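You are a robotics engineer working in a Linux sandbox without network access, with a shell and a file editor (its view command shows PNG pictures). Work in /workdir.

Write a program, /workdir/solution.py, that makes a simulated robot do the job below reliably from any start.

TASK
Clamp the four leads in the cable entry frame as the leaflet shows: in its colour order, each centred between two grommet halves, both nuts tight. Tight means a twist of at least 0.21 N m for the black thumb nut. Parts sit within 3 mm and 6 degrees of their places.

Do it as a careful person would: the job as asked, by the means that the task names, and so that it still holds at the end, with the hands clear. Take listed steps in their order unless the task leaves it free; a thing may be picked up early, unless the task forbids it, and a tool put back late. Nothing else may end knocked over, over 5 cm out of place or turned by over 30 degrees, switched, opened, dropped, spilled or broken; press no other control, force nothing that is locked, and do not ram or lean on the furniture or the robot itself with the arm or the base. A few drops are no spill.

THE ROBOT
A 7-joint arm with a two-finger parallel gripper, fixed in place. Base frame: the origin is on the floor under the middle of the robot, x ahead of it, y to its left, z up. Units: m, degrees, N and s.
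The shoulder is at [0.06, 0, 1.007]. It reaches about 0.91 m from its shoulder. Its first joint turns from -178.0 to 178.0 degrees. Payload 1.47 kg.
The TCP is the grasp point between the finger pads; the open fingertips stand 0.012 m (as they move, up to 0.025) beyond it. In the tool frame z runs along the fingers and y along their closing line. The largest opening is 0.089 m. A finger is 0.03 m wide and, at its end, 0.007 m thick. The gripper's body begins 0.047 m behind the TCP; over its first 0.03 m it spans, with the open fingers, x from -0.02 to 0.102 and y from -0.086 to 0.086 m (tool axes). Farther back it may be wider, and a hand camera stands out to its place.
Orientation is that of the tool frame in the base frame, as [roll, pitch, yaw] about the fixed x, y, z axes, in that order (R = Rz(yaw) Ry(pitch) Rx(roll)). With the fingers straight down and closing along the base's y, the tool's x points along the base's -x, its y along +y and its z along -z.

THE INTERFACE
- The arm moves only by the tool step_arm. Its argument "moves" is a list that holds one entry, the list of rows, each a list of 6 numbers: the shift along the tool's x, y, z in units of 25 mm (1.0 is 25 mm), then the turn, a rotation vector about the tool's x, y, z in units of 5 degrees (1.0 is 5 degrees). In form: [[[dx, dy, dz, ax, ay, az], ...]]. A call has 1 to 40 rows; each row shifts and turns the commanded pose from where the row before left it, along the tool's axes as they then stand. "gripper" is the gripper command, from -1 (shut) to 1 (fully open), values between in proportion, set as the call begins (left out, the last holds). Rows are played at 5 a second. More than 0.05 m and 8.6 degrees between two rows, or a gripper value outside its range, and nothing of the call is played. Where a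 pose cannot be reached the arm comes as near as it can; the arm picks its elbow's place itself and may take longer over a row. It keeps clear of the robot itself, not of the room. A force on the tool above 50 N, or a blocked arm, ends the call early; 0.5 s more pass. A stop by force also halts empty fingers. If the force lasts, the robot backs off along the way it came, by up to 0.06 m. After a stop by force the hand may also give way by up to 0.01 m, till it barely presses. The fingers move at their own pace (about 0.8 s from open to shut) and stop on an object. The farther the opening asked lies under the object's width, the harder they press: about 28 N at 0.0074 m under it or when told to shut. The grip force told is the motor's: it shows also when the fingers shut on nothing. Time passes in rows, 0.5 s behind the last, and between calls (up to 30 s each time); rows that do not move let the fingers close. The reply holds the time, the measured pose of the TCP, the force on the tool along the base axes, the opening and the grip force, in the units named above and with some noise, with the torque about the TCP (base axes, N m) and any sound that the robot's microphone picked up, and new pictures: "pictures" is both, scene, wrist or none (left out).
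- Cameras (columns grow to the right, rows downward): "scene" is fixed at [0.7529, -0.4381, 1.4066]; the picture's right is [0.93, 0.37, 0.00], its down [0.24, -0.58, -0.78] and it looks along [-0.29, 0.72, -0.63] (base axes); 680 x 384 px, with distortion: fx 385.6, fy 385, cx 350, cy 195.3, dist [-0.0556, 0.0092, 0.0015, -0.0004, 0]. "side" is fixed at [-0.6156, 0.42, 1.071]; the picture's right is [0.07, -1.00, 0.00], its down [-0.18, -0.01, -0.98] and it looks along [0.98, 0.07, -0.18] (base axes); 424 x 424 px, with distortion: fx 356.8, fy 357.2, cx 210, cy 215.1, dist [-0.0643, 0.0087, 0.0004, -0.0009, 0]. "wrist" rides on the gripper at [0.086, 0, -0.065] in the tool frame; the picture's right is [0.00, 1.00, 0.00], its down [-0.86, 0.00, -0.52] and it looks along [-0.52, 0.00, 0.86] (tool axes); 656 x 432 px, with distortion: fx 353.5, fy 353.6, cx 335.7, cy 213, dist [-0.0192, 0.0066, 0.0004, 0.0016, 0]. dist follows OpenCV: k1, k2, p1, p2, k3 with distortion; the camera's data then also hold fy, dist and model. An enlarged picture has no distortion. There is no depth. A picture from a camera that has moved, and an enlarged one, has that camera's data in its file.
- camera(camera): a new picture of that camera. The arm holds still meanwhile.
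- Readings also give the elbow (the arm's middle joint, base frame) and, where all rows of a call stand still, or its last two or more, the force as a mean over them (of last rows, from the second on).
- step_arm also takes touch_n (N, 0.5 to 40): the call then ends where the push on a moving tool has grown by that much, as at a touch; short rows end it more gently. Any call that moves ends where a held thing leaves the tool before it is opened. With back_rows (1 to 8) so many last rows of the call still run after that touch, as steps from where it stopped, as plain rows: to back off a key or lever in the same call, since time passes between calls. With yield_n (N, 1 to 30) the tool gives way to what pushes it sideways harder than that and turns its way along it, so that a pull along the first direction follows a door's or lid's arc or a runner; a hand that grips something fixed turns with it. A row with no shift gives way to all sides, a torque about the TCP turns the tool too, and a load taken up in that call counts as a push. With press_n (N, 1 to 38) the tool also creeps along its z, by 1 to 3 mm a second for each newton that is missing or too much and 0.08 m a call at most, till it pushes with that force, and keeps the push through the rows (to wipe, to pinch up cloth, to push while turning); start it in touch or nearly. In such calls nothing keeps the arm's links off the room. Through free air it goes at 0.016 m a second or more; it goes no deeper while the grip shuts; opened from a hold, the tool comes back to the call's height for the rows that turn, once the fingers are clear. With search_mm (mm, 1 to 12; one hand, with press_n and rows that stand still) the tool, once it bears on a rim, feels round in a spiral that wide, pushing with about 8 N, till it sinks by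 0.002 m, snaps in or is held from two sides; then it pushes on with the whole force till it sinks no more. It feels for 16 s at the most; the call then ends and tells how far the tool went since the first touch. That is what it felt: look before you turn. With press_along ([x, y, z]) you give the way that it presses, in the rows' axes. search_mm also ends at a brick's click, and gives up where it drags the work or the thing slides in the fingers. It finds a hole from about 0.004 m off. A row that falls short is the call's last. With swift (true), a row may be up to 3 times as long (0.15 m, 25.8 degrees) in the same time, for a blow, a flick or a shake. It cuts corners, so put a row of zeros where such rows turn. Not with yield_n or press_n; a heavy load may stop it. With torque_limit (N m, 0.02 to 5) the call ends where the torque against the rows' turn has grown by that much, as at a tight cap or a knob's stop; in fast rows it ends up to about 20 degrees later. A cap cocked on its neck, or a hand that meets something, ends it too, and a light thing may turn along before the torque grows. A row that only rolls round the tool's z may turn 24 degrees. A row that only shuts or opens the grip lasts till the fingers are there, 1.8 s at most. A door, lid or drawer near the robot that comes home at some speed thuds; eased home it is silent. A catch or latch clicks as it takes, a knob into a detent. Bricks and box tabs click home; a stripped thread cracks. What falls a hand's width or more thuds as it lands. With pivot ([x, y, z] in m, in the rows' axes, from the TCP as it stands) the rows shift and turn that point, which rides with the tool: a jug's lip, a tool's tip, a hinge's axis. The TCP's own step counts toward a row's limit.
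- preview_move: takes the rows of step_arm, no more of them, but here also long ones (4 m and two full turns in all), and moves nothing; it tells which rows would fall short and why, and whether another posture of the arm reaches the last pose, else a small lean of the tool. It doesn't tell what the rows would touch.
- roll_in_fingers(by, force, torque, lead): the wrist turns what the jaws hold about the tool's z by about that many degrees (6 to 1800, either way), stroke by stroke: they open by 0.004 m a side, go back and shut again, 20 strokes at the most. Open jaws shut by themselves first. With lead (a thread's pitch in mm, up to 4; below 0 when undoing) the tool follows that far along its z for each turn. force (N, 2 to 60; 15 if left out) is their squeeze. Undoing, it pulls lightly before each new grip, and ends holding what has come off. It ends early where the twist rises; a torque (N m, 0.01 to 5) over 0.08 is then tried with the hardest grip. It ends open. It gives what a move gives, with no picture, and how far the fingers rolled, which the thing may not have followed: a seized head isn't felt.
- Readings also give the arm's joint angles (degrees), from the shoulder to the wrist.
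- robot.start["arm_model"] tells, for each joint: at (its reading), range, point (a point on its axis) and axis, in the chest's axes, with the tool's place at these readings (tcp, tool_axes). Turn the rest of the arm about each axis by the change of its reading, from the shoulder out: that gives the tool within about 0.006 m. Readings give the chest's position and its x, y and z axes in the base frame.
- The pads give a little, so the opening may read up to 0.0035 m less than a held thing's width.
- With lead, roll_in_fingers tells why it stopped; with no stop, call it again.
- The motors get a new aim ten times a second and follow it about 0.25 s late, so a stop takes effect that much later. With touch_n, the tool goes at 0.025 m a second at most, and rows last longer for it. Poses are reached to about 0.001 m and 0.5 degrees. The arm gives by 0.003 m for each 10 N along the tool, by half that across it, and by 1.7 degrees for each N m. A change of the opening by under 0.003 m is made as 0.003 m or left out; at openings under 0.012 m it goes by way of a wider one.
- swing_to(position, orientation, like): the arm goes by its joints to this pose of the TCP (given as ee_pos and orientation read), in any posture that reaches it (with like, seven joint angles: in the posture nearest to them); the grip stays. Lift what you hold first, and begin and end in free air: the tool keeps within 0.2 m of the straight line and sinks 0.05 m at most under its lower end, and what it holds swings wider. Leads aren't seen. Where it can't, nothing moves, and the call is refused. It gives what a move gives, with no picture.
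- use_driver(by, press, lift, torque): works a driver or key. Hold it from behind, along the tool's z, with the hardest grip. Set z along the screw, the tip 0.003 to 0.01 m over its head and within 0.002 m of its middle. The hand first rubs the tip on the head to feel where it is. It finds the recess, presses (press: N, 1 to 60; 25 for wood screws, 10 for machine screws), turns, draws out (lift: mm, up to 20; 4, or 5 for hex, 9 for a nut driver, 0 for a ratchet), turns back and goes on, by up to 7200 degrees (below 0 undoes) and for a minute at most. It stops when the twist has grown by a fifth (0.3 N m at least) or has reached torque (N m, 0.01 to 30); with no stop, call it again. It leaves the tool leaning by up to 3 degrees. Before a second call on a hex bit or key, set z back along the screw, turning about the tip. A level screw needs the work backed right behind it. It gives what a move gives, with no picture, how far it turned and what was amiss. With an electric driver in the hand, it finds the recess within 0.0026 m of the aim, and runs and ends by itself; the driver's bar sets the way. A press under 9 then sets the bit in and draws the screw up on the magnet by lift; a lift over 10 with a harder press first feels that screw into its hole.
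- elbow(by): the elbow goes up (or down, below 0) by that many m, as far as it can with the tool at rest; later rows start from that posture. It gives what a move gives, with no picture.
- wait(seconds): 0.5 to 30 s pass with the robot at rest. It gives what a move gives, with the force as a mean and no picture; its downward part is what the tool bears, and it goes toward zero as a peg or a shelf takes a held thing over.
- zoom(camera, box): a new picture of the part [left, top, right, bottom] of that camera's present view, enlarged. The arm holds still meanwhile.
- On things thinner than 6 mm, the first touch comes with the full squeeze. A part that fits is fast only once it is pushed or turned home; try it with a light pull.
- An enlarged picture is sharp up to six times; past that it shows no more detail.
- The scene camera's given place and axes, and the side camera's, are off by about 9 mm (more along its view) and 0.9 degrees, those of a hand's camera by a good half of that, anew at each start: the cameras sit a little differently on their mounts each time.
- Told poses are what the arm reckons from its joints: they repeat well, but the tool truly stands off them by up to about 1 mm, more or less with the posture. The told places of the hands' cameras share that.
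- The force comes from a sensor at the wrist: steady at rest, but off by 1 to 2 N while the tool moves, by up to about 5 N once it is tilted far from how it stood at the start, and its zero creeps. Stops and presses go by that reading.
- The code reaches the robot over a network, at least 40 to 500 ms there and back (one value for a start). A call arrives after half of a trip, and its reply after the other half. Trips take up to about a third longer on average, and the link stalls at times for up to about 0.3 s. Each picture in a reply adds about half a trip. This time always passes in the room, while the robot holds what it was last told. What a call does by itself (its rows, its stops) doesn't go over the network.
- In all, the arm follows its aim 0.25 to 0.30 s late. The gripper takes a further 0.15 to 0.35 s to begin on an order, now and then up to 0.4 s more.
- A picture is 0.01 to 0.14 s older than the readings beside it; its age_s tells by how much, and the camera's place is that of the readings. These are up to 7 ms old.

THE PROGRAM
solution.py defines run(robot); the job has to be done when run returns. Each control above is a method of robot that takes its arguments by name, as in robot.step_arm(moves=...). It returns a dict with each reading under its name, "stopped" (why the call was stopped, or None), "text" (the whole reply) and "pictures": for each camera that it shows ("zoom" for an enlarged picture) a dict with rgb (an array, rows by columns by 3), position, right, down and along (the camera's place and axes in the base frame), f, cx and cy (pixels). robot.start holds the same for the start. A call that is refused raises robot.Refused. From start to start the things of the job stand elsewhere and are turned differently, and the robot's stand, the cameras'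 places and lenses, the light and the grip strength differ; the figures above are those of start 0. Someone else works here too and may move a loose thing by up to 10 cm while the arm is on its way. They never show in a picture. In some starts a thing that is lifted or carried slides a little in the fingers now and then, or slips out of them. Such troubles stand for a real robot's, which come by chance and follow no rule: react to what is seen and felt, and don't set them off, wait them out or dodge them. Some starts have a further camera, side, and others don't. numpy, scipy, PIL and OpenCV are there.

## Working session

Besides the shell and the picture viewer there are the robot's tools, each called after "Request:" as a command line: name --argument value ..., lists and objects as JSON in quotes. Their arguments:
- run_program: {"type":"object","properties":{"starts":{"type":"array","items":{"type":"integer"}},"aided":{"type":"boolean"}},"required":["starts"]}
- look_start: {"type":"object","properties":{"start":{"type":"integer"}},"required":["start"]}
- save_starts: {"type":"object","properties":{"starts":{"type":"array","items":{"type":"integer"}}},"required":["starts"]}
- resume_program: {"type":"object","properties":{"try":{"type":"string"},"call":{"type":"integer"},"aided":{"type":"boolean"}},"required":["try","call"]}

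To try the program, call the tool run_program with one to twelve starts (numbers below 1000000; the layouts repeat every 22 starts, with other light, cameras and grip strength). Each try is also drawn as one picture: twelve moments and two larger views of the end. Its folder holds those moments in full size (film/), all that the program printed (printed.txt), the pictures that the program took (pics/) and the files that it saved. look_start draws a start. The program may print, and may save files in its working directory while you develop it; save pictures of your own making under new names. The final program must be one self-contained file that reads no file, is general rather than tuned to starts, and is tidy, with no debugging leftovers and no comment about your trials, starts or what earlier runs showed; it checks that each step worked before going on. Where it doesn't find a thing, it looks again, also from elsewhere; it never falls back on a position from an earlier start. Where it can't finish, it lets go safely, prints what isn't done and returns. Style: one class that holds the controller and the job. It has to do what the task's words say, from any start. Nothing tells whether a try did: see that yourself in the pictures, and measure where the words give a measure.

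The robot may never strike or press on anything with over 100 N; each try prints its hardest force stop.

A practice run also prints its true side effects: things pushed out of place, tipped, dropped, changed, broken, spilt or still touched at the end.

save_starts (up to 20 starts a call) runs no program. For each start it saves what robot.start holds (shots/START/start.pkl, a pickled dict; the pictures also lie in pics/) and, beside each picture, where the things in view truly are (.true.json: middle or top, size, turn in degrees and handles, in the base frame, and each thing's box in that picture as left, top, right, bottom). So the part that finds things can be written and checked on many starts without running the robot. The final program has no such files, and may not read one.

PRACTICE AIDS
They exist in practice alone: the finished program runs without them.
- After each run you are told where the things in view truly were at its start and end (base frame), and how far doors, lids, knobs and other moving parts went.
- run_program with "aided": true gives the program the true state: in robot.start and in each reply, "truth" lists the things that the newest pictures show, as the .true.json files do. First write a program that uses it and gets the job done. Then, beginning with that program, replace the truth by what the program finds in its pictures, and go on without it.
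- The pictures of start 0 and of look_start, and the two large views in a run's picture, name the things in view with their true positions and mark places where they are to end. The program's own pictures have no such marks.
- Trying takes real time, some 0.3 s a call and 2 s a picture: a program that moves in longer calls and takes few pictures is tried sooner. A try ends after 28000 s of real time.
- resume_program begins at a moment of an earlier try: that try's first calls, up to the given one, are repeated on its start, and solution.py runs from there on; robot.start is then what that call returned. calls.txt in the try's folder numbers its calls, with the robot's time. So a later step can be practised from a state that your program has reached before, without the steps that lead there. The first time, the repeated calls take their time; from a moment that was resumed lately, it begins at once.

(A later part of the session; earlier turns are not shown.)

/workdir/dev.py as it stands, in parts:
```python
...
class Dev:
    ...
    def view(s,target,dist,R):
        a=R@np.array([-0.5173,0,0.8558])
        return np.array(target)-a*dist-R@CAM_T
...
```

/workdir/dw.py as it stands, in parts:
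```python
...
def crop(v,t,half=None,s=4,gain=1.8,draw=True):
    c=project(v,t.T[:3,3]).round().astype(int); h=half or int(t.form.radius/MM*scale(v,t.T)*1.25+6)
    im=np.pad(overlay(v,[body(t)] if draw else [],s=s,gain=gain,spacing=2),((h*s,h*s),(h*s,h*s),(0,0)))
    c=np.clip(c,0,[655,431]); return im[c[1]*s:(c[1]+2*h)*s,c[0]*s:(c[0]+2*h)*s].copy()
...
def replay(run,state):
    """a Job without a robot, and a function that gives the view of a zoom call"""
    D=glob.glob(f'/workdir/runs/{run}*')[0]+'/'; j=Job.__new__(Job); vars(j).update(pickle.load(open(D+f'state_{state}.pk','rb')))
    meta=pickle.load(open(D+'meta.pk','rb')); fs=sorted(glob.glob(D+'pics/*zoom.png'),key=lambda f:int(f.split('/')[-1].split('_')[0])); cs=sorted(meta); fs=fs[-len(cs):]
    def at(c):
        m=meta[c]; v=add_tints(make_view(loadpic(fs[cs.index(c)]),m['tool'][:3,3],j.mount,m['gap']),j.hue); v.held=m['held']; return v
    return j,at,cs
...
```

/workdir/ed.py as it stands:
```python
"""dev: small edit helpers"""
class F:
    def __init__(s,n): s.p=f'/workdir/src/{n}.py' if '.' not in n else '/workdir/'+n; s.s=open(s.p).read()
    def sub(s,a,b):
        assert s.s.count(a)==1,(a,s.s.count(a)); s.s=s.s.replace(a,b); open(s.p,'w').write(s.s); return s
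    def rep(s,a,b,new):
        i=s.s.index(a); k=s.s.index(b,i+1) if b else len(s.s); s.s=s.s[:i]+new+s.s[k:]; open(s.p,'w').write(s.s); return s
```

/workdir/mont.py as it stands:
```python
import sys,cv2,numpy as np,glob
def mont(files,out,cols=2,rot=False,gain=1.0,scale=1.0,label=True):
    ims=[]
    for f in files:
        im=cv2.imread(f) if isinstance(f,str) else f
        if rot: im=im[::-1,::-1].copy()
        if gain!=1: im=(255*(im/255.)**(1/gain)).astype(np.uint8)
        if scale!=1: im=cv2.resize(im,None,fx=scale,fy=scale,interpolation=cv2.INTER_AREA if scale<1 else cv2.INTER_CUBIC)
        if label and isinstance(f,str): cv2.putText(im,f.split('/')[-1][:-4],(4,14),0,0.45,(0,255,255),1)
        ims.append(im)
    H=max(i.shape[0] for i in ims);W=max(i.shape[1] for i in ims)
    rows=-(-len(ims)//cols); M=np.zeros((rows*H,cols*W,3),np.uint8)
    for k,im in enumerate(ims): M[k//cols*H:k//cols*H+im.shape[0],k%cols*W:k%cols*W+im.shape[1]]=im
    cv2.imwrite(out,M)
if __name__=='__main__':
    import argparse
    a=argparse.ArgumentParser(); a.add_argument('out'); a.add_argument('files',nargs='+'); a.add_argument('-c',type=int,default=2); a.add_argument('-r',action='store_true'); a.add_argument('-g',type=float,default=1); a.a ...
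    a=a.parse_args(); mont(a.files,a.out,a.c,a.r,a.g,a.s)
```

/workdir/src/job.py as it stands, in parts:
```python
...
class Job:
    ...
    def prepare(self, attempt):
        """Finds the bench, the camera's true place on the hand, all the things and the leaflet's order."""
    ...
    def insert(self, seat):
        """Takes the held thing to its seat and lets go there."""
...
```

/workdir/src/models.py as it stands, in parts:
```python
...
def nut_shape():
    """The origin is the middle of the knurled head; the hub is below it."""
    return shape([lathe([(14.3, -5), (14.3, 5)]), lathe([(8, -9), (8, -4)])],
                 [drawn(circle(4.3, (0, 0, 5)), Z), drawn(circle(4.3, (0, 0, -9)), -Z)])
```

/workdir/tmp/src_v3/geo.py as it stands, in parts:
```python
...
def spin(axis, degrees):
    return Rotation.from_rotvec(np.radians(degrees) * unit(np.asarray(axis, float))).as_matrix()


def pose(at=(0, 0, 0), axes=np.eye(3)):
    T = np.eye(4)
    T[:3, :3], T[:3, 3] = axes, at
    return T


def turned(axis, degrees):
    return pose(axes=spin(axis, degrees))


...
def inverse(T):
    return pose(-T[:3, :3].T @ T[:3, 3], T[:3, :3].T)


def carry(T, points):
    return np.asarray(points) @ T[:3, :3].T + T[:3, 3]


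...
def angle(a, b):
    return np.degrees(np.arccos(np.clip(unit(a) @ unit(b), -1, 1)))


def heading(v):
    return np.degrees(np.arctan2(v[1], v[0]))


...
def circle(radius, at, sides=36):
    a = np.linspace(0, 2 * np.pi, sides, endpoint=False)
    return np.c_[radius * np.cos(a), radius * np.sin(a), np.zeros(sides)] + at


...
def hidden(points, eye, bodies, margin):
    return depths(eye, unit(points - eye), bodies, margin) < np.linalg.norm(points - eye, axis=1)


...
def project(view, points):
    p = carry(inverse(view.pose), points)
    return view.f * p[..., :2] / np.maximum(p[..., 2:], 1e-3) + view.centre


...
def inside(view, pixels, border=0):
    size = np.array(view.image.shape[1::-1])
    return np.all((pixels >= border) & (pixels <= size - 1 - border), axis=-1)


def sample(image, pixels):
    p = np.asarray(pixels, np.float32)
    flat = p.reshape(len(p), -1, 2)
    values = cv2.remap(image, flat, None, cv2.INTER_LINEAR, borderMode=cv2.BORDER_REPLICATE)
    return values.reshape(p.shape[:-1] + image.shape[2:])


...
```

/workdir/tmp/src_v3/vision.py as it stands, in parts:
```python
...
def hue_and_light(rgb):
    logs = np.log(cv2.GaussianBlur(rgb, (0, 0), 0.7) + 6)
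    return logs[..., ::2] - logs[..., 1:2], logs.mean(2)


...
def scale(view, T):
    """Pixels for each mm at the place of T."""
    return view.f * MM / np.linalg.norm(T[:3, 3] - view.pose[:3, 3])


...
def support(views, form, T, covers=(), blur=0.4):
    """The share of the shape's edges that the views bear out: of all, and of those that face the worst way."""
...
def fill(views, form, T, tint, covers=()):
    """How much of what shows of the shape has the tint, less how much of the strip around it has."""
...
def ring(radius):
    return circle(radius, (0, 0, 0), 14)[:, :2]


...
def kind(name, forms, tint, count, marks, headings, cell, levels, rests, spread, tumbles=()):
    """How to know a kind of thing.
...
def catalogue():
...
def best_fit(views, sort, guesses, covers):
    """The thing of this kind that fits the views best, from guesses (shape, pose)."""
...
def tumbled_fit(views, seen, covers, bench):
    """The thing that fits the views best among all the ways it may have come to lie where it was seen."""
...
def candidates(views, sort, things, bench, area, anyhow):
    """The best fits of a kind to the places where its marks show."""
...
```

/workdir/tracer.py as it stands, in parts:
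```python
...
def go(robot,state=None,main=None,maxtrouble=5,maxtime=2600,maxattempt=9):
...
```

Request:
run_program --starts '[33,40]'

```text
start 33: the program ran to its end; ended at 1378 s after 781 calls; force stops 0; side effects: none; picture: runs/039_start33/film.png
truly, at the start (base frame, m): cable entry frame middle [0.5, 0.084, 0.782], turned -40.0 degrees; orange sample lead middle [0.47, 0.285, 0.765], turned -90.0 degrees; blue grommet half middle [0.744, -0.289, 0.749], turned 72.0 degrees; blue grommet half middle [0.343, -0.368, 0.749], turned -80.0 degrees; yellow sample lead middle [0.47, 0.235, 0.763], turned -90.0 degrees; black grommet half middle [0.471, -0.078, 0.749], turned -163.0 degrees; black grommet half middle [0.457, -0.452, 0.749], turned -128.0 degrees; green sample lead middle [0.47, 0.385, 0.765], turned -90.0 degrees; blue grommet half middle [0.385, -0.187, 0.749], turned 65.0 degrees; blue grommet half middle [0.319, -0.262, 0.749], turned -70.0 degrees; white sample lead middle [0.47, 0.335, 0.763], turned -90.0 degrees; black grommet half middle [0.339, -0.081, 0.749], turned -38.0 degrees; black grommet half middle [0.298, -0.171, 0.749], turned -114.0 degrees; clamp bar middle [0.59, -0.22, 0.759], turned -111.0 degrees; brass washer middle [0.504, -0.223, 0.752], turned 174.0 degrees; brass washer middle [0.506, -0.265, 0.756], turned 174.0 degrees
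truly, at the end (base frame, m): cable entry frame middle [0.499, 0.084, 0.782], turned -39.0 degrees; orange sample lead middle [0.443, 0.128, 0.777], turned -39.0 degrees; blue grommet half middle [0.518, 0.068, 0.769], turned -39.0 degrees; blue grommet half middle [0.518, 0.068, 0.787], turned -40.0 degrees; yellow sample lead middle [0.48, 0.098, 0.777], turned -39.0 degrees; black grommet half middle [0.481, 0.099, 0.769], turned 141.0 degrees; black grommet half middle [0.555, 0.038, 0.787], turned -40.0 degrees; green sample lead middle [0.517, 0.067, 0.777], turned -39.0 degrees; blue grommet half middle [0.444, 0.129, 0.769], turned -39.0 degrees; blue grommet half middle [0.444, 0.129, 0.787], turned -39.0 degrees; white sample lead middle [0.554, 0.037, 0.777], turned -39.0 degrees; black grommet half middle [0.555, 0.038, 0.769], turned 141.0 degrees; black grommet half middle [0.481, 0.099, 0.787], turned -40.0 degrees; clamp bar middle [0.5, 0.084, 0.802], turned 140.0 degrees; brass washer middle [0.421, 0.148, 0.81], turned -47.0 degrees; brass washer middle [0.577, 0.019, 0.81], turned -105.0 degrees
Done.
fitted 17 tight 3 calls 781 t 1377.3 real 1364 cpu 101 troubles 2

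start 40: the program ran to its end; ended at 1576 s after 1100 calls; force stops 0; side effects: none; picture: runs/039_start40/film.png
truly, at the start (base frame, m): cable entry frame middle [0.53, -0.02, 0.782], turned -2.0 degrees; orange sample lead middle [0.546, 0.185, 0.761], turned 90.0 degrees; blue grommet half middle [0.309, -0.03, 0.749], turned 177.0 degrees; blue grommet half middle [0.391, -0.463, 0.749], turned -125.0 degrees; yellow sample lead middle [0.475, 0.096, 0.748], turned -80.0 degrees; black grommet half middle [0.39, -0.163, 0.749], turned 30.0 degrees; black grommet half middle [0.324, -0.469, 0.749], turned -115.0 degrees; green sample lead middle [0.492, 0.344, 0.75], turned -73.0 degrees; blue grommet half middle [0.341, -0.286, 0.749], turned -171.0 degrees; blue grommet half middle [0.415, -0.326, 0.749], turned -76.0 degrees; white sample lead middle [0.474, 0.262, 0.763], turned 96.0 degrees; black grommet half middle [0.516, -0.256, 0.749], turned 5.0 degrees; black grommet half middle [0.509, -0.172, 0.749], turned -105.0 degrees; clamp bar middle [0.616, -0.26, 0.749], turned -87.0 degrees; brass washer middle [0.507, -0.31, 0.756], turned 180.0 degrees; brass washer middle [0.552, -0.386, 0.747], turned -157.0 degrees
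truly, at the end (base frame, m): cable entry frame middle [0.53, -0.02, 0.782], turned -2.0 degrees; orange sample lead middle [0.458, -0.016, 0.777], turned -2.0 degrees; blue grommet half middle [0.458, -0.017, 0.769], turned 178.0 degrees; blue grommet half middle [0.554, -0.021, 0.787], turned -2.0 degrees; yellow sample lead middle [0.506, -0.018, 0.777], turned 178.0 degrees; black grommet half middle [0.506, -0.019, 0.769], turned -2.0 degrees; black grommet half middle [0.602, -0.022, 0.787], turned -2.0 degrees; green sample lead middle [0.554, -0.02, 0.777], turned 178.0 degrees; blue grommet half middle [0.554, -0.021, 0.769], turned 178.0 degrees; blue grommet half middle [0.458, -0.018, 0.787], turned -2.0 degrees; white sample lead middle [0.602, -0.02, 0.777], turned 178.0 degrees; black grommet half middle [0.602, -0.022, 0.769], turned -2.0 degrees; black grommet half middle [0.506, -0.019, 0.787], turned -2.0 degrees; clamp bar middle [0.53, -0.02, 0.802], turned 178.0 degrees; brass washer middle [0.429, -0.016, 0.81], turned -71.0 degrees; brass washer middle [0.631, -0.023, 0.81], turned 112.0 degrees
ABORT
fitted 16 tight 0 calls 1100 t 1576.0 real 1596 cpu 212 troubles 6
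```

```bash
cd /workdir; ./lg 039 150 | grep -v SEAT
```

```text
== 039_start33
c45 bench 0.7404 facing -3 missing [] weak []
c101 TROUBLE pick the black half is not where it was
c118 refit failed 2 black half r42 a-11 z8.6 t0 g0.00 d 0.00 0.00 0.00 0.00 0.00 0.00
c124 found ['black half r38 a-1 z8.4 t1 g1.53'] missing []
c124 TROUBLE inspect the black half is not where it was
c312 load lead 1.67 0.19 -1.27 0.01 0.51 0.12 s0.62 w0.42 gap 15.7
c382 load lead 2.24 0.14 -1.35 0.09 -0.02 0.08 s0.61 w0.40 gap 15.7
c576 refit 2 nut r54 a-35 z15.5 t1 g1.19 d 0.62 0.74 2.03 -0.42 -4.34 -0.04
== 039_start40
c45 bench 0.74 facing -5 missing ['nut'] weak []
c64 load half -0.80 -0.04 3.64 -0.07 -0.47 0.05 s0.66 w0.63 gap 32.8
c229 found ['orange lead r50 a17 z20.6 t7 g1.50'] missing ['nut']
c229 survey 1
c262 found [] missing ['nut']
c316 load lead 1.68 -0.13 -2.39 0.05 0.78 -0.13 s0.64 w0.47 gap 16.1
c340 TROUBLE pick the green lead is not where it was
c351 found [] missing ['nut']
c351 survey 1
c384 found [] missing ['nut']
c441 load lead 1.06 -0.02 -1.81 0.11 0.67 -0.01 s0.65 w0.52 gap 15.6
c743 perch
c838 survey 0
c865 found ['tray r62 a-40 z-0.5 t0 g1.57', 'rack r46 a27 z-1.0 t0 g1.52'] missing ['nut']
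c865 found [] missing ['nut']
c865 survey 1
c898 found ['tray r62 a-40 z-0.6 t0 g1.59', 'rack r46 a27 z-1.3 t0 g1.50'] missing ['nut']
c898 found [] missing ['nut']
c898 survey 2
c925 found ['tray r62 a-40 z-0.5 t0 g1.57', 'rack r46 a27 z-1.1 t0 g1.50'] missing ['nut']
c925 found [] missing ['nut']
c925 TROUBLE fill_seat no nut is to be seen
c934 found ['nut r69 a-51 z12.6 t32 g1.27'] missing []
c946 refit failed 2 nut r69 a-51 z12.6 t32 g1.11 d 0.00 0.00 0.00 0.00 0.00 0.00
c952 found [] missing ['nut']
c952 TROUBLE inspect the nut is not where it was
c961 found ['nut r69 a-51 z12.4 t32 g1.28'] missing []
c973 refit failed 2 nut r69 a-51 z12.4 t32 g1.06 d 0.00 0.00 0.00 0.00 0.00 0.00
c979 found [] missing ['nut']
c979 TROUBLE inspect the nut is not where it was
c988 found ['nut r69 a-51 z11.9 t32 g1.25'] missing []
c988 survey 3
c1021 found ['tray r62 a-40 z-0.6 t0 g1.58', 'rack r46 a27 z-1.4 t0 g1.48'] missing ['nut']
c1021 found [] missing ['nut']
c1027 survey 0
c1054 found ['tray r62 a-40 z-0.5 t0 g1.56', 'rack r46 a27 z-0.8 t0 g1.49'] missing ['nut']
c1054 found [] missing ['nut']
c1054 survey 1
c1087 found ['tray r62 a-40 z-0.7 t0 g1.60', 'rack r46 a27 z-1.3 t0 g1.51'] missing ['nut']
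c1087 found ['nut r66 a-10 z38.6 t111 g1.18'] missing []
c1093 refit failed 2 nut r66 a-10 z38.6 t111 g1.16 d 0.00 0.00 0.00 0.00 0.00 0.00
c1100 found [] missing ['nut']
c1100 TROUBLE inspect the nut is not where it was
```

```bash
cd /workdir && ls runs/039_start40 | grep state | tr '\n' ' '; cat > tmp/a.py <<'EOF'
from dw import *
j,at,cs=replay('039_start40',1100)
P=j.chain.shoulder+spin(Z,-51)@(0.69,0,0); P[2]=j.bench+.012
t=Record(form=nut_shape(),T=pose(P))
out=[]
for c in cs:
    if c<46 or 838<c<980:
        v=at(c); u=project(v,P)
        if inside(v,u[None],10)[0] and not hidden(P[None],v.pose[:3,3],v.covers,0)[0] and carry(inverse(v.pose),P)[2]>0:
            im=cv2.resize(crop(v,t,half=int(45*scale(v,t.T)),s=2,gain=1.3,draw=False),(210,210)); cv2.putText(im,str(c),(2,14),0,.5,(0,0,255)); out.append(im)
print(len(out)); out=out[:24]; out+=[out[0]*0]*(-len(out)%6)
cv2.imwrite('tmp/m.jpg',np.vstack([np.hstack(out[i:i+6]) for i in range(0,len(out),6)]))
EOF
./py tmp/a.py
```

```text
state_110.pk state_1100.pk state_142.pk state_203.pk state_220.pk state_296.pk state_328.pk state_340.pk state_421.pk state_45.pk state_453.pk state_526.pk state_558.pk state_590.pk state_638.pk state_681.pk state_736.pk state_78.pk state_806.pk state_838.pk state_925.pk state_952.pk state_979.pk 21
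```

View /workdir/tmp/m.jpg

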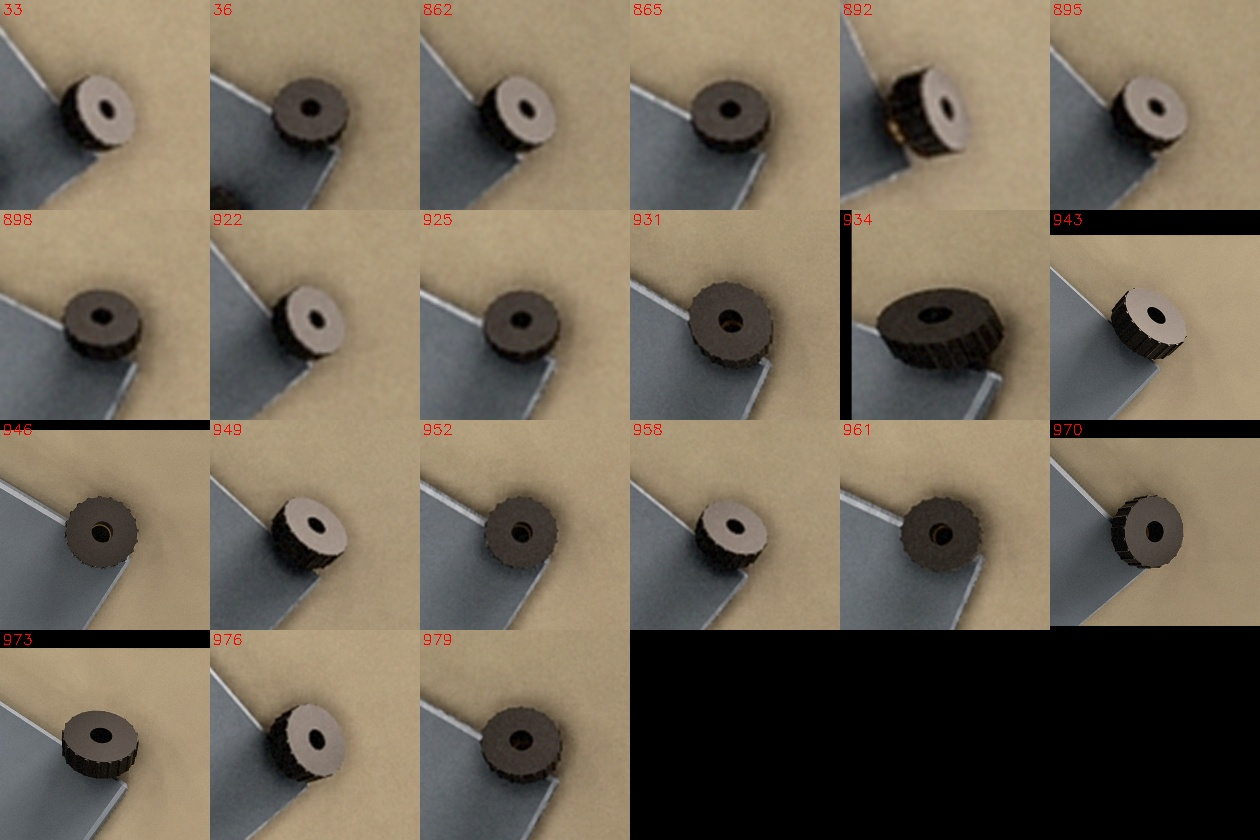

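```bash
cd /workdir && cat > tmp/a.py <<'EOF'
from dw import *
j,at,cs=replay('039_start40',1100)
K=catalogue(); P=j.chain.shoulder+spin(Z,-51)@(0.69,0,0); P[2]=j.bench+.012
vs=[at(943),at(946)]
t=tumbled_fit(vs,best_fit(vs,K['nut'],[(nut_shape(),pose(P))],[]),[],j.bench); print(t.grade,angle(t.T[:3,2],Z)); pickle.dump(t.T,open('tmp/nut18.pk','wb'))
for c in (33,36,862,892,931,934,943,946,970,973):
    v=at(c); hue,light=hue_and_light(v.rgb); hue=hue-j.hue
    plain=(np.linalg.norm(hue,axis=2)<.07)&(light>np.percentile(light,90)-.8); light=light-np.median(light[plain])
    u=project(v,carry(t.T,circle(9,(0,0,5))*MM))[None]
    print(c,np.median(sample(np.dstack([hue,light]),u)[0],0).round(2),{k:round(float(sample(x,u).mean()),2) for k,x in v.tints.items() if sample(x,u).mean()>.1},'fill %.2f sup %.2f'%(fill([v],t.form,t.T,'black'),support([v],t.form,t.T)[0]))
EOF
./py tmp/a.py
```

```text
1.1278365773713503 32.625426476104884
33 [-0.03  0.19 -0.03] {'grey': 0.98, 'paper': 0.98, 'white': 0.98} fill 0.23 sup 0.64
36 [-0.02  0.19 -0.82] {'bench': 0.14, 'grey': 0.72, 'paper': 0.72, 'white': 0.72} fill 0.29 sup 0.66
862 [-0.04  0.19 -0.02] {'grey': 0.98, 'paper': 0.98, 'white': 0.98} fill 0.22 sup 0.63
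892 [-0.03  0.19 -0.08] {'grey': 0.93, 'paper': 0.93, 'white': 0.93} fill 0.28 sup 0.57
931 [-0.01  0.17 -1.05] {'bench': 0.14, 'grey': 0.43, 'paper': 0.43, 'black': 0.38, 'white': 0.43} fill 0.46 sup 0.68
934 [ 0.02  0.13 -1.47] {'black': 0.93} fill 0.79 sup 0.67
943 [-0.03  0.19 -0.01] {'grey': 0.98, 'paper': 0.98, 'white': 0.98} fill 0.35 sup 0.71
946 [-0.    0.18 -1.05] {'bench': 0.13, 'grey': 0.39, 'paper': 0.39, 'black': 0.43, 'white': 0.39} fill 0.47 sup 0.70
970 [-0.01  0.18 -0.72] {'bench': 0.15, 'grey': 0.75, 'paper': 0.75, 'white': 0.75} fill 0.26 sup 0.74
973 [-0.01  0.18 -0.77] {'bench': 0.16, 'grey': 0.72, 'paper': 0.72, 'white': 0.72} fill 0.36 sup 0.75
```

```bash
cd /workdir && cat > tmp/e.py <<'EOF'
from ed import F
v=F('vision')
v.sub('''    return view


def silhouette''','''    view.tints["neutral"] = view.tints["black"] + view.tints["grey"]
    return view


def silhouette''')
v.sub('''        kind("nut", [nut_shape()], "black", 2, [(1, np.vstack([ring(7), ring(12)])), (-1, ring(22))], [0], 2, [13],
             [LEVEL], (5, 5, 6, 12, 12, 1),''','''        kind("nut", [nut_shape()], "black", 2,
             [(tint, *mark) for tint in ("neutral", "black") for mark in ((0.5, disc), (-0.5, ring(22)))], [0], 2, [13],
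             [LEVEL], (5, 5, 6, 12, 12, 1),''')
v.sub('''    both_ways = [LEVEL, turned(Z, 180)]
''','''    both_ways, disc = [LEVEL, turned(Z, 180)], np.vstack([ring(7), ring(12)])
''')
v.sub('''above 1 it is surely there."""
    tinted = Record(solids=form.solids[:1], riders=[]) if sort.role == "lead" else form
    return support(views, form, T, covers)[0] + fill(views, tinted, T, sort.tint, covers)''','''above 1 it is surely there.

    Of a lead only the cable is coloured. A nut is glossy and may look any shade of grey."""
    tinted = Record(solids=form.solids[:1], riders=[]) if sort.role == "lead" else form
    tints = (sort.tint, "neutral") if sort.role == "nut" else (sort.tint,)
    return support(views, form, T, covers)[0] + max(fill(views, tinted, T, tint, covers) for tint in tints)''')
EOF
./py tmp/e.py; cat > tmp/a.py <<'EOF'
from dw import *
for run in ('039_start40','039_start33','038_start22'):
    j,at,cs=replay(run,45); j.kinds=catalogue()
    vs=[at(c) for c in cs if c<37][2:]
    for t in j.things: t.kind=j.kinds[t.name]
    others=[t for t in j.things if t.role not in('nut','washer','half')]
    for anyhow in (False,True):
        t0=time.time(); cand=candidates(vs,j.kinds['nut'],others if not anyhow else [t for t in j.things if t.role!='nut'],j.bench,j.outline,anyhow)
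        print(run,anyhow,['%.2f r%.0f a%.0f t%.0f'%(t.grade,100*np.hypot(*(t.T[:2,3]-[.06,0])),heading(t.T[:3,3]-[.06,0,0]),angle(t.T[:3,2],Z)) for t in cand],'%.1fs'%(time.time()-t0))
EOF
./py tmp/a.py; cat t_find.py | head -40
```

```text
039_start40 False ['1.57 r65 a-46 t2', '0.86 r54 a-61 t6', '1.36 r69 a-51 t3', '0.97 r38 a-25 t15', '0.95 r48 a-20 t8'] 0.5s
039_start40 True ['1.58 r65 a-46 t1', '1.48 r69 a-51 t32', '1.48 r69 a-51 t33', '1.58 r65 a-46 t2'] 6.4s
039_start33 False ['1.56 r57 a-40 t2', '1.53 r54 a-36 t4', '0.89 r59 a38 t11', '0.81 r56 a34 t9', '0.75 r60 a-49 t8'] 0.8s
039_start33 True ['1.57 r57 a-40 t2', '1.57 r57 a-40 t2', '1.54 r54 a-36 t6', '1.54 r54 a-36 t10'] 6.4s
038_start22 False ['1.56 r71 a15 t2', '1.48 r77 a9 t5', '0.94 r69 a4 t17', '0.77 r59 a5 t7', '0.75 r61 a32 t20'] 0.6s
038_start22 True ['1.57 r71 a15 t2', '1.57 r71 a15 t2', '1.48 r77 a9 t6', '1.50 r77 a9 t5'] 7.5s
from dw import *
for s in [int(a) for a in sys.argv[1:]] or range(22):
    vs=survey(s); t0=time.time(); mid=np.array([0.06,0,0])+spin(Z,HEAD[s])@[0.5,0,0]
    things=search(vs,[],0.74,mid,0.68)
    def d(t): return '%s r%.0f z%.0f t%.0f'%(t.name[:2],100*np.linalg.norm(t.T[:2,3]-[.06,0]),(t.T[2,3]-.74)*1e3,angle(t.T[:3,2],Z))
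    print(s,'%.0fs'%(time.time()-t0),'missing',[n for n in catalogue() if missing(things,n)],'weak',[(t.name,round(float(t.grade),2)) for t in things if t.grade<(1 if t.role=='rack' else 1.27)],'up',[int(sum(t.T[2,2]>0 for t in things if t.name==n)) for n in('blue half','black half')],'|'.join(d(t) for t in things if t.role in('bar','nut','washer')),'thick',''.join(sorted(t.name[0] for t in things if t.role=='lead' and t.form.high[0]>.009)),flush=True)
    pickle.dump([(t.name,0 if t.form is catalogue()[t.name].forms[0] else 1,t.T) for t in things],open(f'tmp/things{s}.pk','wb'))
```

```bash
cd /workdir && cat > tmp/e.py <<'EOF'
from ed import F
F('job').sub("1.2 if abs(thing.T[2, 2]) > 0.95 else 1.7","1.4 if abs(thing.T[2, 2]) > 0.95 else 1.7")
EOF
./py tmp/e.py; awk '{split($1,a,"c"); if (a[2]>=142 && a[2]<=232 || a[2]>=328 && a[2]<=400|| a[2]>=736 && a[2]<=810) print}' runs/039_start40/log.txt | cut -c1-150 | grep -v -E 'frame d'
```

```text
c142 t208 refit 1 blue half r49 a-2 z28.7 t0 g1.66 d 0.06 0.23 -0.58 0.18 0.03 -0.09
c142 t208 SEAT 2 blue half 0.22 -0.00 -0.52 0.14 0.08 -0.07
c149 t216 refit 2 tray r62 a-40 z-0.6 t0 g1.44 d -0.38 1.52 0.18 0.01 0.01 -0.20
c149 t216 refit 2 washer r54 a-35 z15.6 t1 g1.54 d -0.09 -0.21 -0.45 2.82 -5.80 0.02
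c149 t216 refit 2 black half r52 a-29 z8.6 t0 g1.46 d -0.41 -0.38 -0.33 1.48 1.94 0.24
c149 t216 plan black half 0.0s lean 0/0 extra 12 cost 11 pinch 0 at [ 0.  0. -2.]
c158 t232 picked d 0.09 -0.05 0.33 0.29 0.21 -0.07 gap 32.8
c162 t236 load half -0.69 0.03 0.58 -0.22 -0.37 0.09 s0.56 w0.53 gap 32.8
c165 t240 load half 0.16 0.02 -0.16 -0.37 0.15 -0.03 s0.54 w0.51 gap 32.8
c170 t248 STOP step_arm stopped in row 6: touch
c170 t248    at [72.   0.2 62.5] F [-0.1  0.1  0.3] M [-22. -13.   0.]
c175 t256 STOP step_arm stopped in row 5: touch
c175 t256    at [72.1  0.1 62.4] F [-0.1  0.3 -0.2] M [-77.   5.   0.]
c179 t258 load half -0.09 -0.03 0.02 0.08 0.29 -0.04 s0.54 w0.52 gap 32.8
c184 t266 STOP step_arm stopped in row 6: touch
c184 t266    at [72.   0.5 62.8] F [-0.9 -0.1  0.1] M [ 33. -10.  10.]
c189 t273 STOP step_arm stopped in row 4: touch
c189 t273    at [72.2  0.5 63. ] F [-1.2 -0.   0.2] M [ 11. -38.  10.]
c194 t280 STOP step_arm stopped in row 4: touch
c194 t280    at [72.1  0.5 62.9] F [-0.8 -0.   0.5] M [-11.  21.  10.]
c199 t290 release at [71.3  0.  28.3] F [-0.1  0.1  0.5] M [-21. -43.  10.]
c203 t294 refit 1 black half r54 a-2 z28.9 t0 g1.59 d -0.20 0.09 -0.45 0.29 -0.02 -0.26
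c203 t294 SEAT 3 black half -0.24 -0.03 -0.30 0.28 0.00 -0.28
c210 t304 refit 2 rack r46 a27 z-1.5 t0 g1.44 d -0.03 -0.23 -0.42 0.02 0.01 0.04
c210 t304 refit 2 orange lead r52 a21 z20.3 t7 g1.52 d 0.30 -0.31 1.91 0.01 -0.18 0.08
c210 t304 plan orange lead 0.1s lean 1/8 extra 12 cost 16 pinch 0 at [  0.  -64.   -9.3]
c219 t323 picked d 0.38 -0.53 -0.00 0.02 -0.00 0.14 gap 20.3
c220 t324 !STOP step_arm stopped in row 6: the held thing left the tool
c220 t324 !TROUBLE step the orange lead has slipped out of the fingers
c220 t324 !recover 1
c223 t329 !look_around 1
c229 t337 !found ['orange lead r50 a17 z20.6 t7 g1.50'] missing ['nut']
c229 t337 !survey 1
c328 t493 refit 1 yellow lead r45 a-2 z39.0 t1 g1.64 d 0.16 0.81 1.53 -1.11 0.04 0.11
c328 t493 SEAT 5 yellow lead 0.13 0.64 1.52 -1.01 -0.00 0.12
c335 t503 refit 2 rack r46 a27 z-2.2 t0 g1.39 d -0.40 -0.96 0.11 -0.01 0.00 -0.08
c335 t503 refit 2 green lead r55 a39 z9.8 t0 g1.58 d 0.34 -0.99 1.71 0.02 -0.08 -0.15
c335 t503 plan green lead 0.0s lean 0/0 extra 12 cost 18 pinch 0 at [  0. -60.  -6.]
c340 t514 !TROUBLE pick the green lead is not where it was
c340 t514 !recover 1
c345 t521 !look_around 1
c351 t529 !found [] missing ['nut']
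c351 t529 !survey 1
c384 t570 !found [] missing ['nut']
c384 t570 review 1
c390 t591 refit 2 orange lead r40 a-2 z35.7 t0 g1.59 d 0.02 1.54 -1.71 -0.15 0.01 -0.12
c390 t591 refit 2 yellow lead r45 a-2 z35.9 t0 g1.55 d -0.00 1.45 -1.58 0.18 -0.01 0.05
c396 t601 refit 2 green lead r63 a38 z10.2 t0 g1.56 d -0.13 -1.11 2.35 0.11 -0.38 0.00
c396 t601 plan green lead 0.0s lean 0/0 extra 12 cost 14 pinch 0 at [ 0. 60. -6.]
c736 t1077 refit 1 washer r37 a-2 z69.3 t0 g1.62 d -0.14 0.45 -0.17 -0.06 0.27 0.00
c736 t1077 SEAT 13 washer 0.11 0.40 -0.20 -0.11 0.25 -0.00
c743 t1085 refit failed 2 tray r62 a-40 z-0.2 t0 g0.00 d 0.00 0.00 0.00 0.00 0.00 0.00
c743 t1085 refit 2 washer r62 a-38 z6.8 t0 g1.57 d -0.26 -0.17 0.75 -5.06 -1.67 -0.03
c743 t1085 plan washer 0.1s lean 0/0 extra 12 cost 33 pinch 1 at [ 0.   0.  -1.3]
c743 t1085 !perch
c743 t1085 plan washer 0.3s lean 0/0 extra 12 cost 33 pinch 1 at [ 0.   0.  -1.3]
c752 t1101    after grip z 6.15 F [-2.8, 1.9, 6.4] gap 20.8 25.0
c753 t1102 !STOP step_arm stopped in row 2: the held thing left the tool
c757 t1107    after grip z 5.95 F [-2.8, 1.8, 6.9] gap 20.8 14.1
c762 t1115    after grip z 5.84 F [-0.2, 0.3, 5.1] gap 20.3 0.9
c763 t1116    after grip z 5.84 F [0.0, -0.1, 4.3] gap 19.5 15.1
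c764 t1118 picked d -0.31 -0.43 0.50 -0.32 0.31 0.00 gap 19.5
c767 t1128 release at [  56.1 -307.3   16.3] F [0.1 0.2 0.1] M [-25.  11. -10.]
c776 t1139 refit 2 tray r62 a-40 z0.6 t0 g1.52 d -0.37 0.05 0.82 -0.01 0.02 -0.14
c776 t1139 refit 2 washer r61 a-33 z15.0 t0 g1.56 d -1.05 0.77 -0.92 0.39 -0.12 0.00
c776 t1139 plan washer 0.0s lean 0/0 extra 12 cost 5 pinch 0 at [ 0.   0.  -7.8]
c785 t1156 picked d -0.33 -0.13 0.30 -0.26 0.25 0.00 gap 19.2
c789 t1162 load washer -0.23 0.01 0.66 0.32 -0.76 -0.03 s0.71 w0.67 gap 19.2
c792 t1165 load washer -0.07 0.03 0.07 -0.04 -0.05 -0.05 s0.70 w0.65 gap 19.2
c797 t1173 STOP step_arm stopped in row 3: touch
c797 t1173    at [100.4  -0.1  83.9] F [-0.3 -0.   0.3] M [-10.  14. -10.]
c802 t1180 release at [100.1  -0.2  77.2] F [0.3 0.2 0.4] M [-35.  44.  10.]
c806 t1184 refit 1 washer r57 a-2 z68.9 t0 g1.65 d -1.02 -0.11 -1.02 -0.22 0.00 -0.00
c806 t1184 SEAT 14 washer 0.13 0.09 -0.19 -0.23 -0.10 -0.00
```

```bash
cd /workdir && cat > solution.py <<'EOF'
import sys; sys.path.insert(0,'/workdir')
import tracer
def run(robot):
    tracer.go(robot,main=lambda j,st:j.prepare(0))
EOF
cat t_plan.py
```

```text
from dw import *
st=pickle.load(open('shots/6/start.pkl','rb'))
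order=[('orange lead','blue half'),('yellow lead','black half'),('green lead','blue half'),('white lead','black half')]
K=catalogue()
def things_of(s): return [Record(name=n,role=K[n].role,kind=K[n],form=K[n].forms[i],T=T,seat=None) for n,i,T in pickle.load(open(f'/workdir/tmp/things{s}.pk','rb'))]
for s in [int(a) for a in sys.argv[1:]] or range(22):
    j=Job(Record(start=st)); j.things=things_of(s); j.bench=j.the('frame').T[2,3]; t0=time.time(); out=[]
    for t in j.things:
        if t.role in('washer','nut','half') and angle(t.T[:3,2]*np.sign(t.T[2,2]),Z)<18: t.T=lined_up('washer',t.T,pose(t.T[:3,3]))
        if t.role in('washer','nut'): t.T[2,3]+=0.001
    F=j.the('frame').T
    for seat in seats(order):
        c=[t for t in j.things if t.name==seat.name and not t.seat and (t.role!='half' or t.T[2,2]*seat.pose[2,2]>0)]
        if not c: out.append('none'); continue
        t=c[0]; p=j.plan(t,[h for h in holds(t) if h.fits],alike(t.role,F@seat.pose),seat.lift)
        r=100*np.linalg.norm(t.T[:2,3]-[.06,0])
        if p:
            a,b=angle((t.T@p.hold.pose)[:3,2],-Z),angle((p.target@p.hold.pose)[:3,2],-Z)
            if max(a,b)>9 or p.opening-p.hold.width<.01: out.append('%s r%.0f %.0f/%.0f%s'%(t.role,r,a,b,' tight'*int(p.opening-p.hold.width<.01)))
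        else:
            w=next(j.pick_ways(t,holds(t)),None); out.append('%s r%.0f PARK %s'%(t.role,r,'%.0f'%angle((t.T@w.hold.pose)[:3,2],-Z) if w else 'IMPOSSIBLE'))
        t.seat=seat; t.T=F@seat.pose
    for x in STUDS:
        pl=carry(F,np.array([x,0,87])*MM); T=pose(pl,fingers_down(heading(pl-j.chain.shoulder))); q=posture(j.chain,T)
        c=min(min(clearance(f,T@turned(Z,a),[body(j.the('leaflet'))],0.1) for f in (wrist_shape(),jaws(.04))) for a in range(0,360,15))
        out.append('stud r%.0f q4 %s c%.0f'%(100*np.linalg.norm(pl[:2]-[.06,0]),q is not None and round(q[3]),c/MM))
    print(s,'; '.join(out),flush=True)
```

Request:
run_program --starts '[44,45,46,47,48,49,50,51,52,53,54]'

```text
start 44: the program ran to its end; ended at 92 s after 50 calls; force stops 0; side effects: none; picture: runs/040_start44/film.png
truly, at the start (base frame, m): 
truly, at the end (base frame, m): 
fitted 0 tight 0 calls 50 t 91.4 real 133 cpu 19 troubles 0

start 45: the program ran to its end; ended at 73 s after 45 calls; force stops 0; side effects: none; picture: runs/040_start45/film.png
truly, at the start (base frame, m): 
truly, at the end (base frame, m): 
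fitted 0 tight 0 calls 45 t 72.6 real 125 cpu 23 troubles 0

start 46: the program ran to its end; ended at 67 s after 45 calls; force stops 0; side effects: none; picture: runs/040_start46/film.png
truly, at the start (base frame, m): 
truly, at the end (base frame, m): 
fitted 0 tight 0 calls 45 t 67.2 real 117 cpu 19 troubles 0

start 47: the program ran to its end; ended at 67 s after 45 calls; force stops 0; side effects: none; picture: runs/040_start47/film.png
truly, at the start (base frame, m): 
truly, at the end (base frame, m): 
fitted 0 tight 0 calls 45 t 66.7 real 119 cpu 20 troubles 0

start 48: the program ran to its end; ended at 71 s after 45 calls; force stops 0; side effects: none; picture: runs/040_start48/film.png
truly, at the start (base frame, m): 
truly, at the end (base frame, m): 
fitted 0 tight 0 calls 45 t 71.1 real 110 cpu 21 troubles 0

start 49: the program ran to its end; ended at 83 s after 50 calls; force stops 0; side effects: none; picture: runs/040_start49/film.png
truly, at the start (base frame, m): 
truly, at the end (base frame, m): 
fitted 0 tight 0 calls 50 t 82.3 real 123 cpu 20 troubles 0

start 50: the program ran to its end; ended at 72 s after 45 calls; force stops 0; side effects: none; picture: runs/040_start50/film.png
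truly, at the start (base frame, m): cable entry frame middle [0.327, 0.493, 0.782], turned 68.0 degrees; orange sample lead middle [0.131, 0.605, 0.765], turned -45.0 degrees; blue grommet half middle [0.236, 0.324, 0.749], turned 174.0 degrees; blue grommet half middle [0.588, 0.11, 0.749], turned -57.0 degrees; yellow sample lead middle [0.166, 0.569, 0.763], turned -45.0 degrees; black grommet half middle [0.42, 0.144, 0.749], turned -24.0 degrees; black grommet half middle [0.484, 0.021, 0.749], turned -77.0 degrees; green sample lead middle [0.058, 0.779, 0.751], turned -40.0 degrees; blue grommet half middle [0.68, 0.029, 0.749], turned -176.0 degrees; blue grommet half middle [0.441, 0.338, 0.749], turned -67.0 degrees; white sample lead middle [0.095, 0.64, 0.763], turned -45.0 degrees; black grommet half middle [0.569, -0.055, 0.749], turned 100.0 degrees; black grommet half middle [0.307, 0.221, 0.749], turned -71.0 degrees; clamp bar middle [0.537, 0.358, 0.756], turned -46.0 degrees; brass washer middle [0.507, 0.281, 0.756], turned -137.0 degrees; brass washer middle [0.548, 0.263, 0.747], turned -141.0 degrees
truly, at the end (base frame, m): cable entry frame middle [0.327, 0.493, 0.782], turned 68.0 degrees; orange sample lead middle [0.131, 0.605, 0.765], turned -45.0 degrees; blue grommet half middle [0.236, 0.324, 0.749], turned 174.0 degrees; blue grommet half middle [0.588, 0.11, 0.749], turned -57.0 degrees; yellow sample lead middle [0.166, 0.569, 0.763], turned -45.0 degrees; black grommet half middle [0.42, 0.144, 0.749], turned -24.0 degrees; black grommet half middle [0.484, 0.021, 0.749], turned -77.0 degrees; green sample lead middle [0.058, 0.779, 0.751], turned -40.0 degrees; blue grommet half middle [0.68, 0.029, 0.749], turned -176.0 degrees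; blue grommet half middle [0.441, 0.338, 0.749], turned -67.0 degrees; white sample lead middle [0.095, 0.64, 0.763], turned -45.0 degrees; black grommet half middle [0.569, -0.055, 0.749], turned 100.0 degrees; black grommet half middle [0.307, 0.221, 0.749], turned -71.0 degrees; clamp bar middle [0.537, 0.358, 0.756], turned -46.0 degrees; brass washer middle [0.507, 0.281, 0.756], turned -137.0 degrees; brass washer middle [0.548, 0.263, 0.747], turned -141.0 degrees
fitted 0 tight 0 calls 45 t 72.0 real 127 cpu 20 troubles 0

start 51: the program ran to its end; ended at 81 s after 45 calls; force stops 0; side effects: none; picture: runs/040_start51/film.png
truly, at the start (base frame, m): 
truly, at the end (base frame, m): 
fitted 0 tight 0 calls 45 t 79.9 real 132 cpu 21 troubles 0

start 52: the program ran to its end; ended at 90 s after 45 calls; force stops 0; side effects: none; picture: runs/040_start52/film.png
truly, at the start (base frame, m): 
truly, at the end (base frame, m): 
fitted 0 tight 0 calls 45 t 89.2 real 136 cpu 22 troubles 0

start 53: the program ran to its end; ended at 66 s after 45 calls; force stops 0; side effects: none; picture: runs/040_start53/film.png
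truly, at the start (base frame, m): 
truly, at the end (base frame, m): 
fitted 0 tight 0 calls 45 t 65.5 real 118 cpu 19 troubles 0

start 54: the program ran to its end; ended at 75 s after 45 calls; force stops 0; side effects: none; picture: runs/040_start54/film.png
truly, at the start (base frame, m): 
truly, at the end (base frame, m): 
fitted 0 tight 0 calls 45 t 74.4 real 129 cpu 23 troubles 0
```

Request:
run_program --starts '[55,56,57,58,59,60,61,62,63,64,65]'

```text
start 55: the program ran to its end; ended at 22 s after 21 calls; force stops 0; side effects: none; picture: runs/041_start55/film.png
truly, at the start (base frame, m): cable entry frame middle [0.5, 0.084, 0.782], turned -40.0 degrees; orange sample lead middle [0.47, 0.285, 0.765], turned -90.0 degrees; blue grommet half middle [0.744, -0.289, 0.749], turned 72.0 degrees; blue grommet half middle [0.343, -0.367, 0.749], turned -80.0 degrees; yellow sample lead middle [0.47, 0.235, 0.763], turned -90.0 degrees; black grommet half middle [0.471, -0.077, 0.749], turned -163.0 degrees; black grommet half middle [0.457, -0.452, 0.749], turned -128.0 degrees; green sample lead middle [0.47, 0.385, 0.765], turned -90.0 degrees; blue grommet half middle [0.385, -0.187, 0.749], turned 65.0 degrees; blue grommet half middle [0.319, -0.262, 0.749], turned -70.0 degrees; white sample lead middle [0.47, 0.335, 0.763], turned -90.0 degrees; black grommet half middle [0.339, -0.081, 0.749], turned -38.0 degrees; black grommet half middle [0.298, -0.17, 0.749], turned -114.0 degrees; clamp bar middle [0.59, -0.219, 0.759], turned -111.0 degrees; brass washer middle [0.504, -0.223, 0.752], turned 174.0 degrees; brass washer middle [0.507, -0.265, 0.756], turned 174.0 degrees
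truly, at the end (base frame, m): cable entry frame middle [0.5, 0.084, 0.782], turned -40.0 degrees; orange sample lead middle [0.47, 0.285, 0.765], turned -90.0 degrees; blue grommet half middle [0.744, -0.289, 0.749], turned 72.0 degrees; blue grommet half middle [0.343, -0.367, 0.749], turned -80.0 degrees; yellow sample lead middle [0.47, 0.235, 0.763], turned -90.0 degrees; black grommet half middle [0.471, -0.077, 0.749], turned -163.0 degrees; black grommet half middle [0.457, -0.452, 0.749], turned -128.0 degrees; green sample lead middle [0.47, 0.385, 0.765], turned -90.0 degrees; blue grommet half middle [0.385, -0.187, 0.749], turned 65.0 degrees; blue grommet half middle [0.319, -0.262, 0.749], turned -70.0 degrees; white sample lead middle [0.47, 0.335, 0.763], turned -90.0 degrees; black grommet half middle [0.339, -0.081, 0.749], turned -38.0 degrees; black grommet half middle [0.298, -0.17, 0.749], turned -114.0 degrees; clamp bar middle [0.59, -0.219, 0.759], turned -111.0 degrees; brass washer middle [0.504, -0.223, 0.752], turned 174.0 degrees; brass washer middle [0.507, -0.265, 0.756], turned 174.0 degrees
EXC RuntimeError('the fingers do not show clearly')
fitted 0 tight 0 calls 21 t 21.8 real 22 cpu 3 troubles 1

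start 56: the program ran to its end; ended at 81 s after 45 calls; force stops 0; side effects: none; picture: runs/041_start56/film.png
truly, at the start (base frame, m): 
truly, at the end (base frame, m): 
fitted 0 tight 0 calls 45 t 80.3 real 81 cpu 18 troubles 0

start 57: the program ran to its end; ended at 21 s after 21 calls; force stops 0; side effects: none; picture: runs/041_start57/film.png
truly, at the start (base frame, m): 
truly, at the end (base frame, m): 
EXC RuntimeError('the fingers do not show clearly')
fitted 0 tight 0 calls 21 t 21.2 real 23 cpu 3 troubles 1

start 58: the program ran to its end; ended at 58 s after 45 calls; force stops 0; side effects: none; picture: runs/041_start58/film.png
truly, at the start (base frame, m): 
truly, at the end (base frame, m): 
fitted 0 tight 0 calls 45 t 57.8 real 65 cpu 17 troubles 0

start 59: the program ran to its end; ended at 67 s after 45 calls; force stops 0; side effects: none; picture: runs/041_start59/film.png
truly, at the start (base frame, m): 
truly, at the end (base frame, m): 
fitted 0 tight 0 calls 45 t 67.0 real 77 cpu 18 troubles 0

start 60: the program ran to its end; ended at 35 s after 27 calls; force stops 0; side effects: none; picture: runs/041_start60/film.png
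truly, at the start (base frame, m): 
truly, at the end (base frame, m): 
EXC Refused('it found no way there; nothing moved')
fitted 0 tight 0 calls 20 t 33.3 real 27 cpu 1 troubles 0

start 61: the program ran to its end; ended at 70 s after 45 calls; force stops 0; side effects: none; picture: runs/041_start61/film.png
truly, at the start (base frame, m): 
truly, at the end (base frame, m): 
fitted 0 tight 0 calls 45 t 69.5 real 73 cpu 16 troubles 0

start 62: the program ran to its end; ended at 24 s after 21 calls; force stops 0; side effects: none; picture: runs/041_start62/film.png
truly, at the start (base frame, m): cable entry frame middle [0.53, -0.02, 0.782], turned -2.0 degrees; orange sample lead middle [0.546, 0.185, 0.761], turned 90.0 degrees; blue grommet half middle [0.309, -0.03, 0.749], turned 177.0 degrees; blue grommet half middle [0.391, -0.463, 0.749], turned -125.0 degrees; yellow sample lead middle [0.475, 0.096, 0.748], turned -80.0 degrees; black grommet half middle [0.39, -0.163, 0.749], turned 30.0 degrees; black grommet half middle [0.324, -0.469, 0.749], turned -115.0 degrees; green sample lead middle [0.492, 0.344, 0.75], turned -73.0 degrees; blue grommet half middle [0.341, -0.286, 0.749], turned -171.0 degrees; blue grommet half middle [0.415, -0.326, 0.749], turned -76.0 degrees; white sample lead middle [0.474, 0.262, 0.763], turned 96.0 degrees; black grommet half middle [0.516, -0.256, 0.749], turned 5.0 degrees; black grommet half middle [0.509, -0.172, 0.749], turned -105.0 degrees; clamp bar middle [0.616, -0.26, 0.749], turned -87.0 degrees; brass washer middle [0.507, -0.31, 0.756], turned 180.0 degrees; brass washer middle [0.552, -0.386, 0.747], turned -157.0 degrees
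truly, at the end (base frame, m): cable entry frame middle [0.53, -0.02, 0.782], turned -2.0 degrees; orange sample lead middle [0.546, 0.185, 0.761], turned 90.0 degrees; blue grommet half middle [0.309, -0.03, 0.749], turned 177.0 degrees; blue grommet half middle [0.391, -0.463, 0.749], turned -125.0 degrees; yellow sample lead middle [0.475, 0.096, 0.748], turned -80.0 degrees; black grommet half middle [0.39, -0.163, 0.749], turned 30.0 degrees; black grommet half middle [0.324, -0.469, 0.749], turned -115.0 degrees; green sample lead middle [0.492, 0.344, 0.75], turned -73.0 degrees; blue grommet half middle [0.341, -0.286, 0.749], turned -171.0 degrees; blue grommet half middle [0.415, -0.326, 0.749], turned -76.0 degrees; white sample lead middle [0.474, 0.262, 0.763], turned 96.0 degrees; black grommet half middle [0.516, -0.256, 0.749], turned 5.0 degrees; black grommet half middle [0.509, -0.172, 0.749], turned -105.0 degrees; clamp bar middle [0.616, -0.26, 0.749], turned -87.0 degrees; brass washer middle [0.507, -0.31, 0.756], turned 180.0 degrees; brass washer middle [0.552, -0.386, 0.747], turned -157.0 degrees
EXC RuntimeError('the fingers do not show clearly')
fitted 0 tight 0 calls 21 t 23.1 real 22 cpu 3 troubles 1

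start 63: the program ran to its end; ended at 65 s after 45 calls; force stops 0; side effects: none; picture: runs/041_start63/film.png
truly, at the start (base frame, m): 
truly, at the end (base frame, m): 
fitted 0 tight 0 calls 45 t 65.1 real 75 cpu 17 troubles 0

start 64: the program ran to its end; ended at 77 s after 45 calls; force stops 0; side effects: none; picture: runs/041_start64/film.png
truly, at the start (base frame, m): 
truly, at the end (base frame, m): 
fitted 0 tight 0 calls 45 t 76.0 real 82 cpu 17 troubles 0

start 65: the program ran to its end; ended at 66 s after 45 calls; force stops 0; side effects: none; picture: runs/041_start65/film.png
truly, at the start (base frame, m): 
truly, at the end (base frame, m): 
fitted 0 tight 0 calls 45 t 65.7 real 82 cpu 18 troubles 0
```

```bash
cd /workdir; for d in runs/04[01]_*; do echo -n "$(basename $d) "; grep -h '!' $d/log.txt | cut -d' ' -f3- | tr '\n' ' ' | cut -c1-170; echo; done
```

```text
040_start44 !bench 0.7402 facing 50 missing [] weak [] 

040_start45 !bench 0.7409 facing 21 missing [] weak [] 

040_start46 !bench 0.7404 facing 43 missing [] weak [] 

040_start47 !bench 0.7402 facing -5 missing [] weak [] 

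040_start48 !bench 0.7403 facing 43 missing ['washer'] weak [] 

040_start49 !bench 0.7403 facing 46 missing ['washer'] weak [] 

040_start50 !bench 0.7407 facing 51 missing [] weak [] 

040_start51 !bench 0.7414 facing -5 missing ['black half'] weak [] 

040_start52 !bench 0.7405 facing -5 missing [] weak [] 

040_start53 !bench 0.7405 facing 44 missing [] weak [] 

040_start54 !bench 0.7403 facing 43 missing ['washer'] weak [] 

041_start55 !TROUBLE prepare the fingers do not show clearly 

041_start56 !bench 0.7396 facing 52 missing [] weak [] 

041_start57 !TROUBLE prepare the fingers do not show clearly 

041_start58 !bench 0.7384 facing -8 missing [] weak [] 

041_start59 !bench 0.7391 facing 45 missing [] weak [] 

041_start60 !REFUSED swing_to it found no way there; nothing moved {'position': [-0.12691691270987146, 0.3398306383548952, 1.0841301604789249], 'orientation': [180.0, -17.69999999999

041_start61 !bench 0.7402 facing -3 missing [] weak [] 

041_start62 !TROUBLE prepare the fingers do not show clearly 

041_start63 !bench 0.7396 facing 2 missing [] weak [] 

041_start64 !bench 0.7402 facing 48 missing [] weak [] 

041_start65 !bench 0.7397 facing 43 missing [] weak [] 
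```

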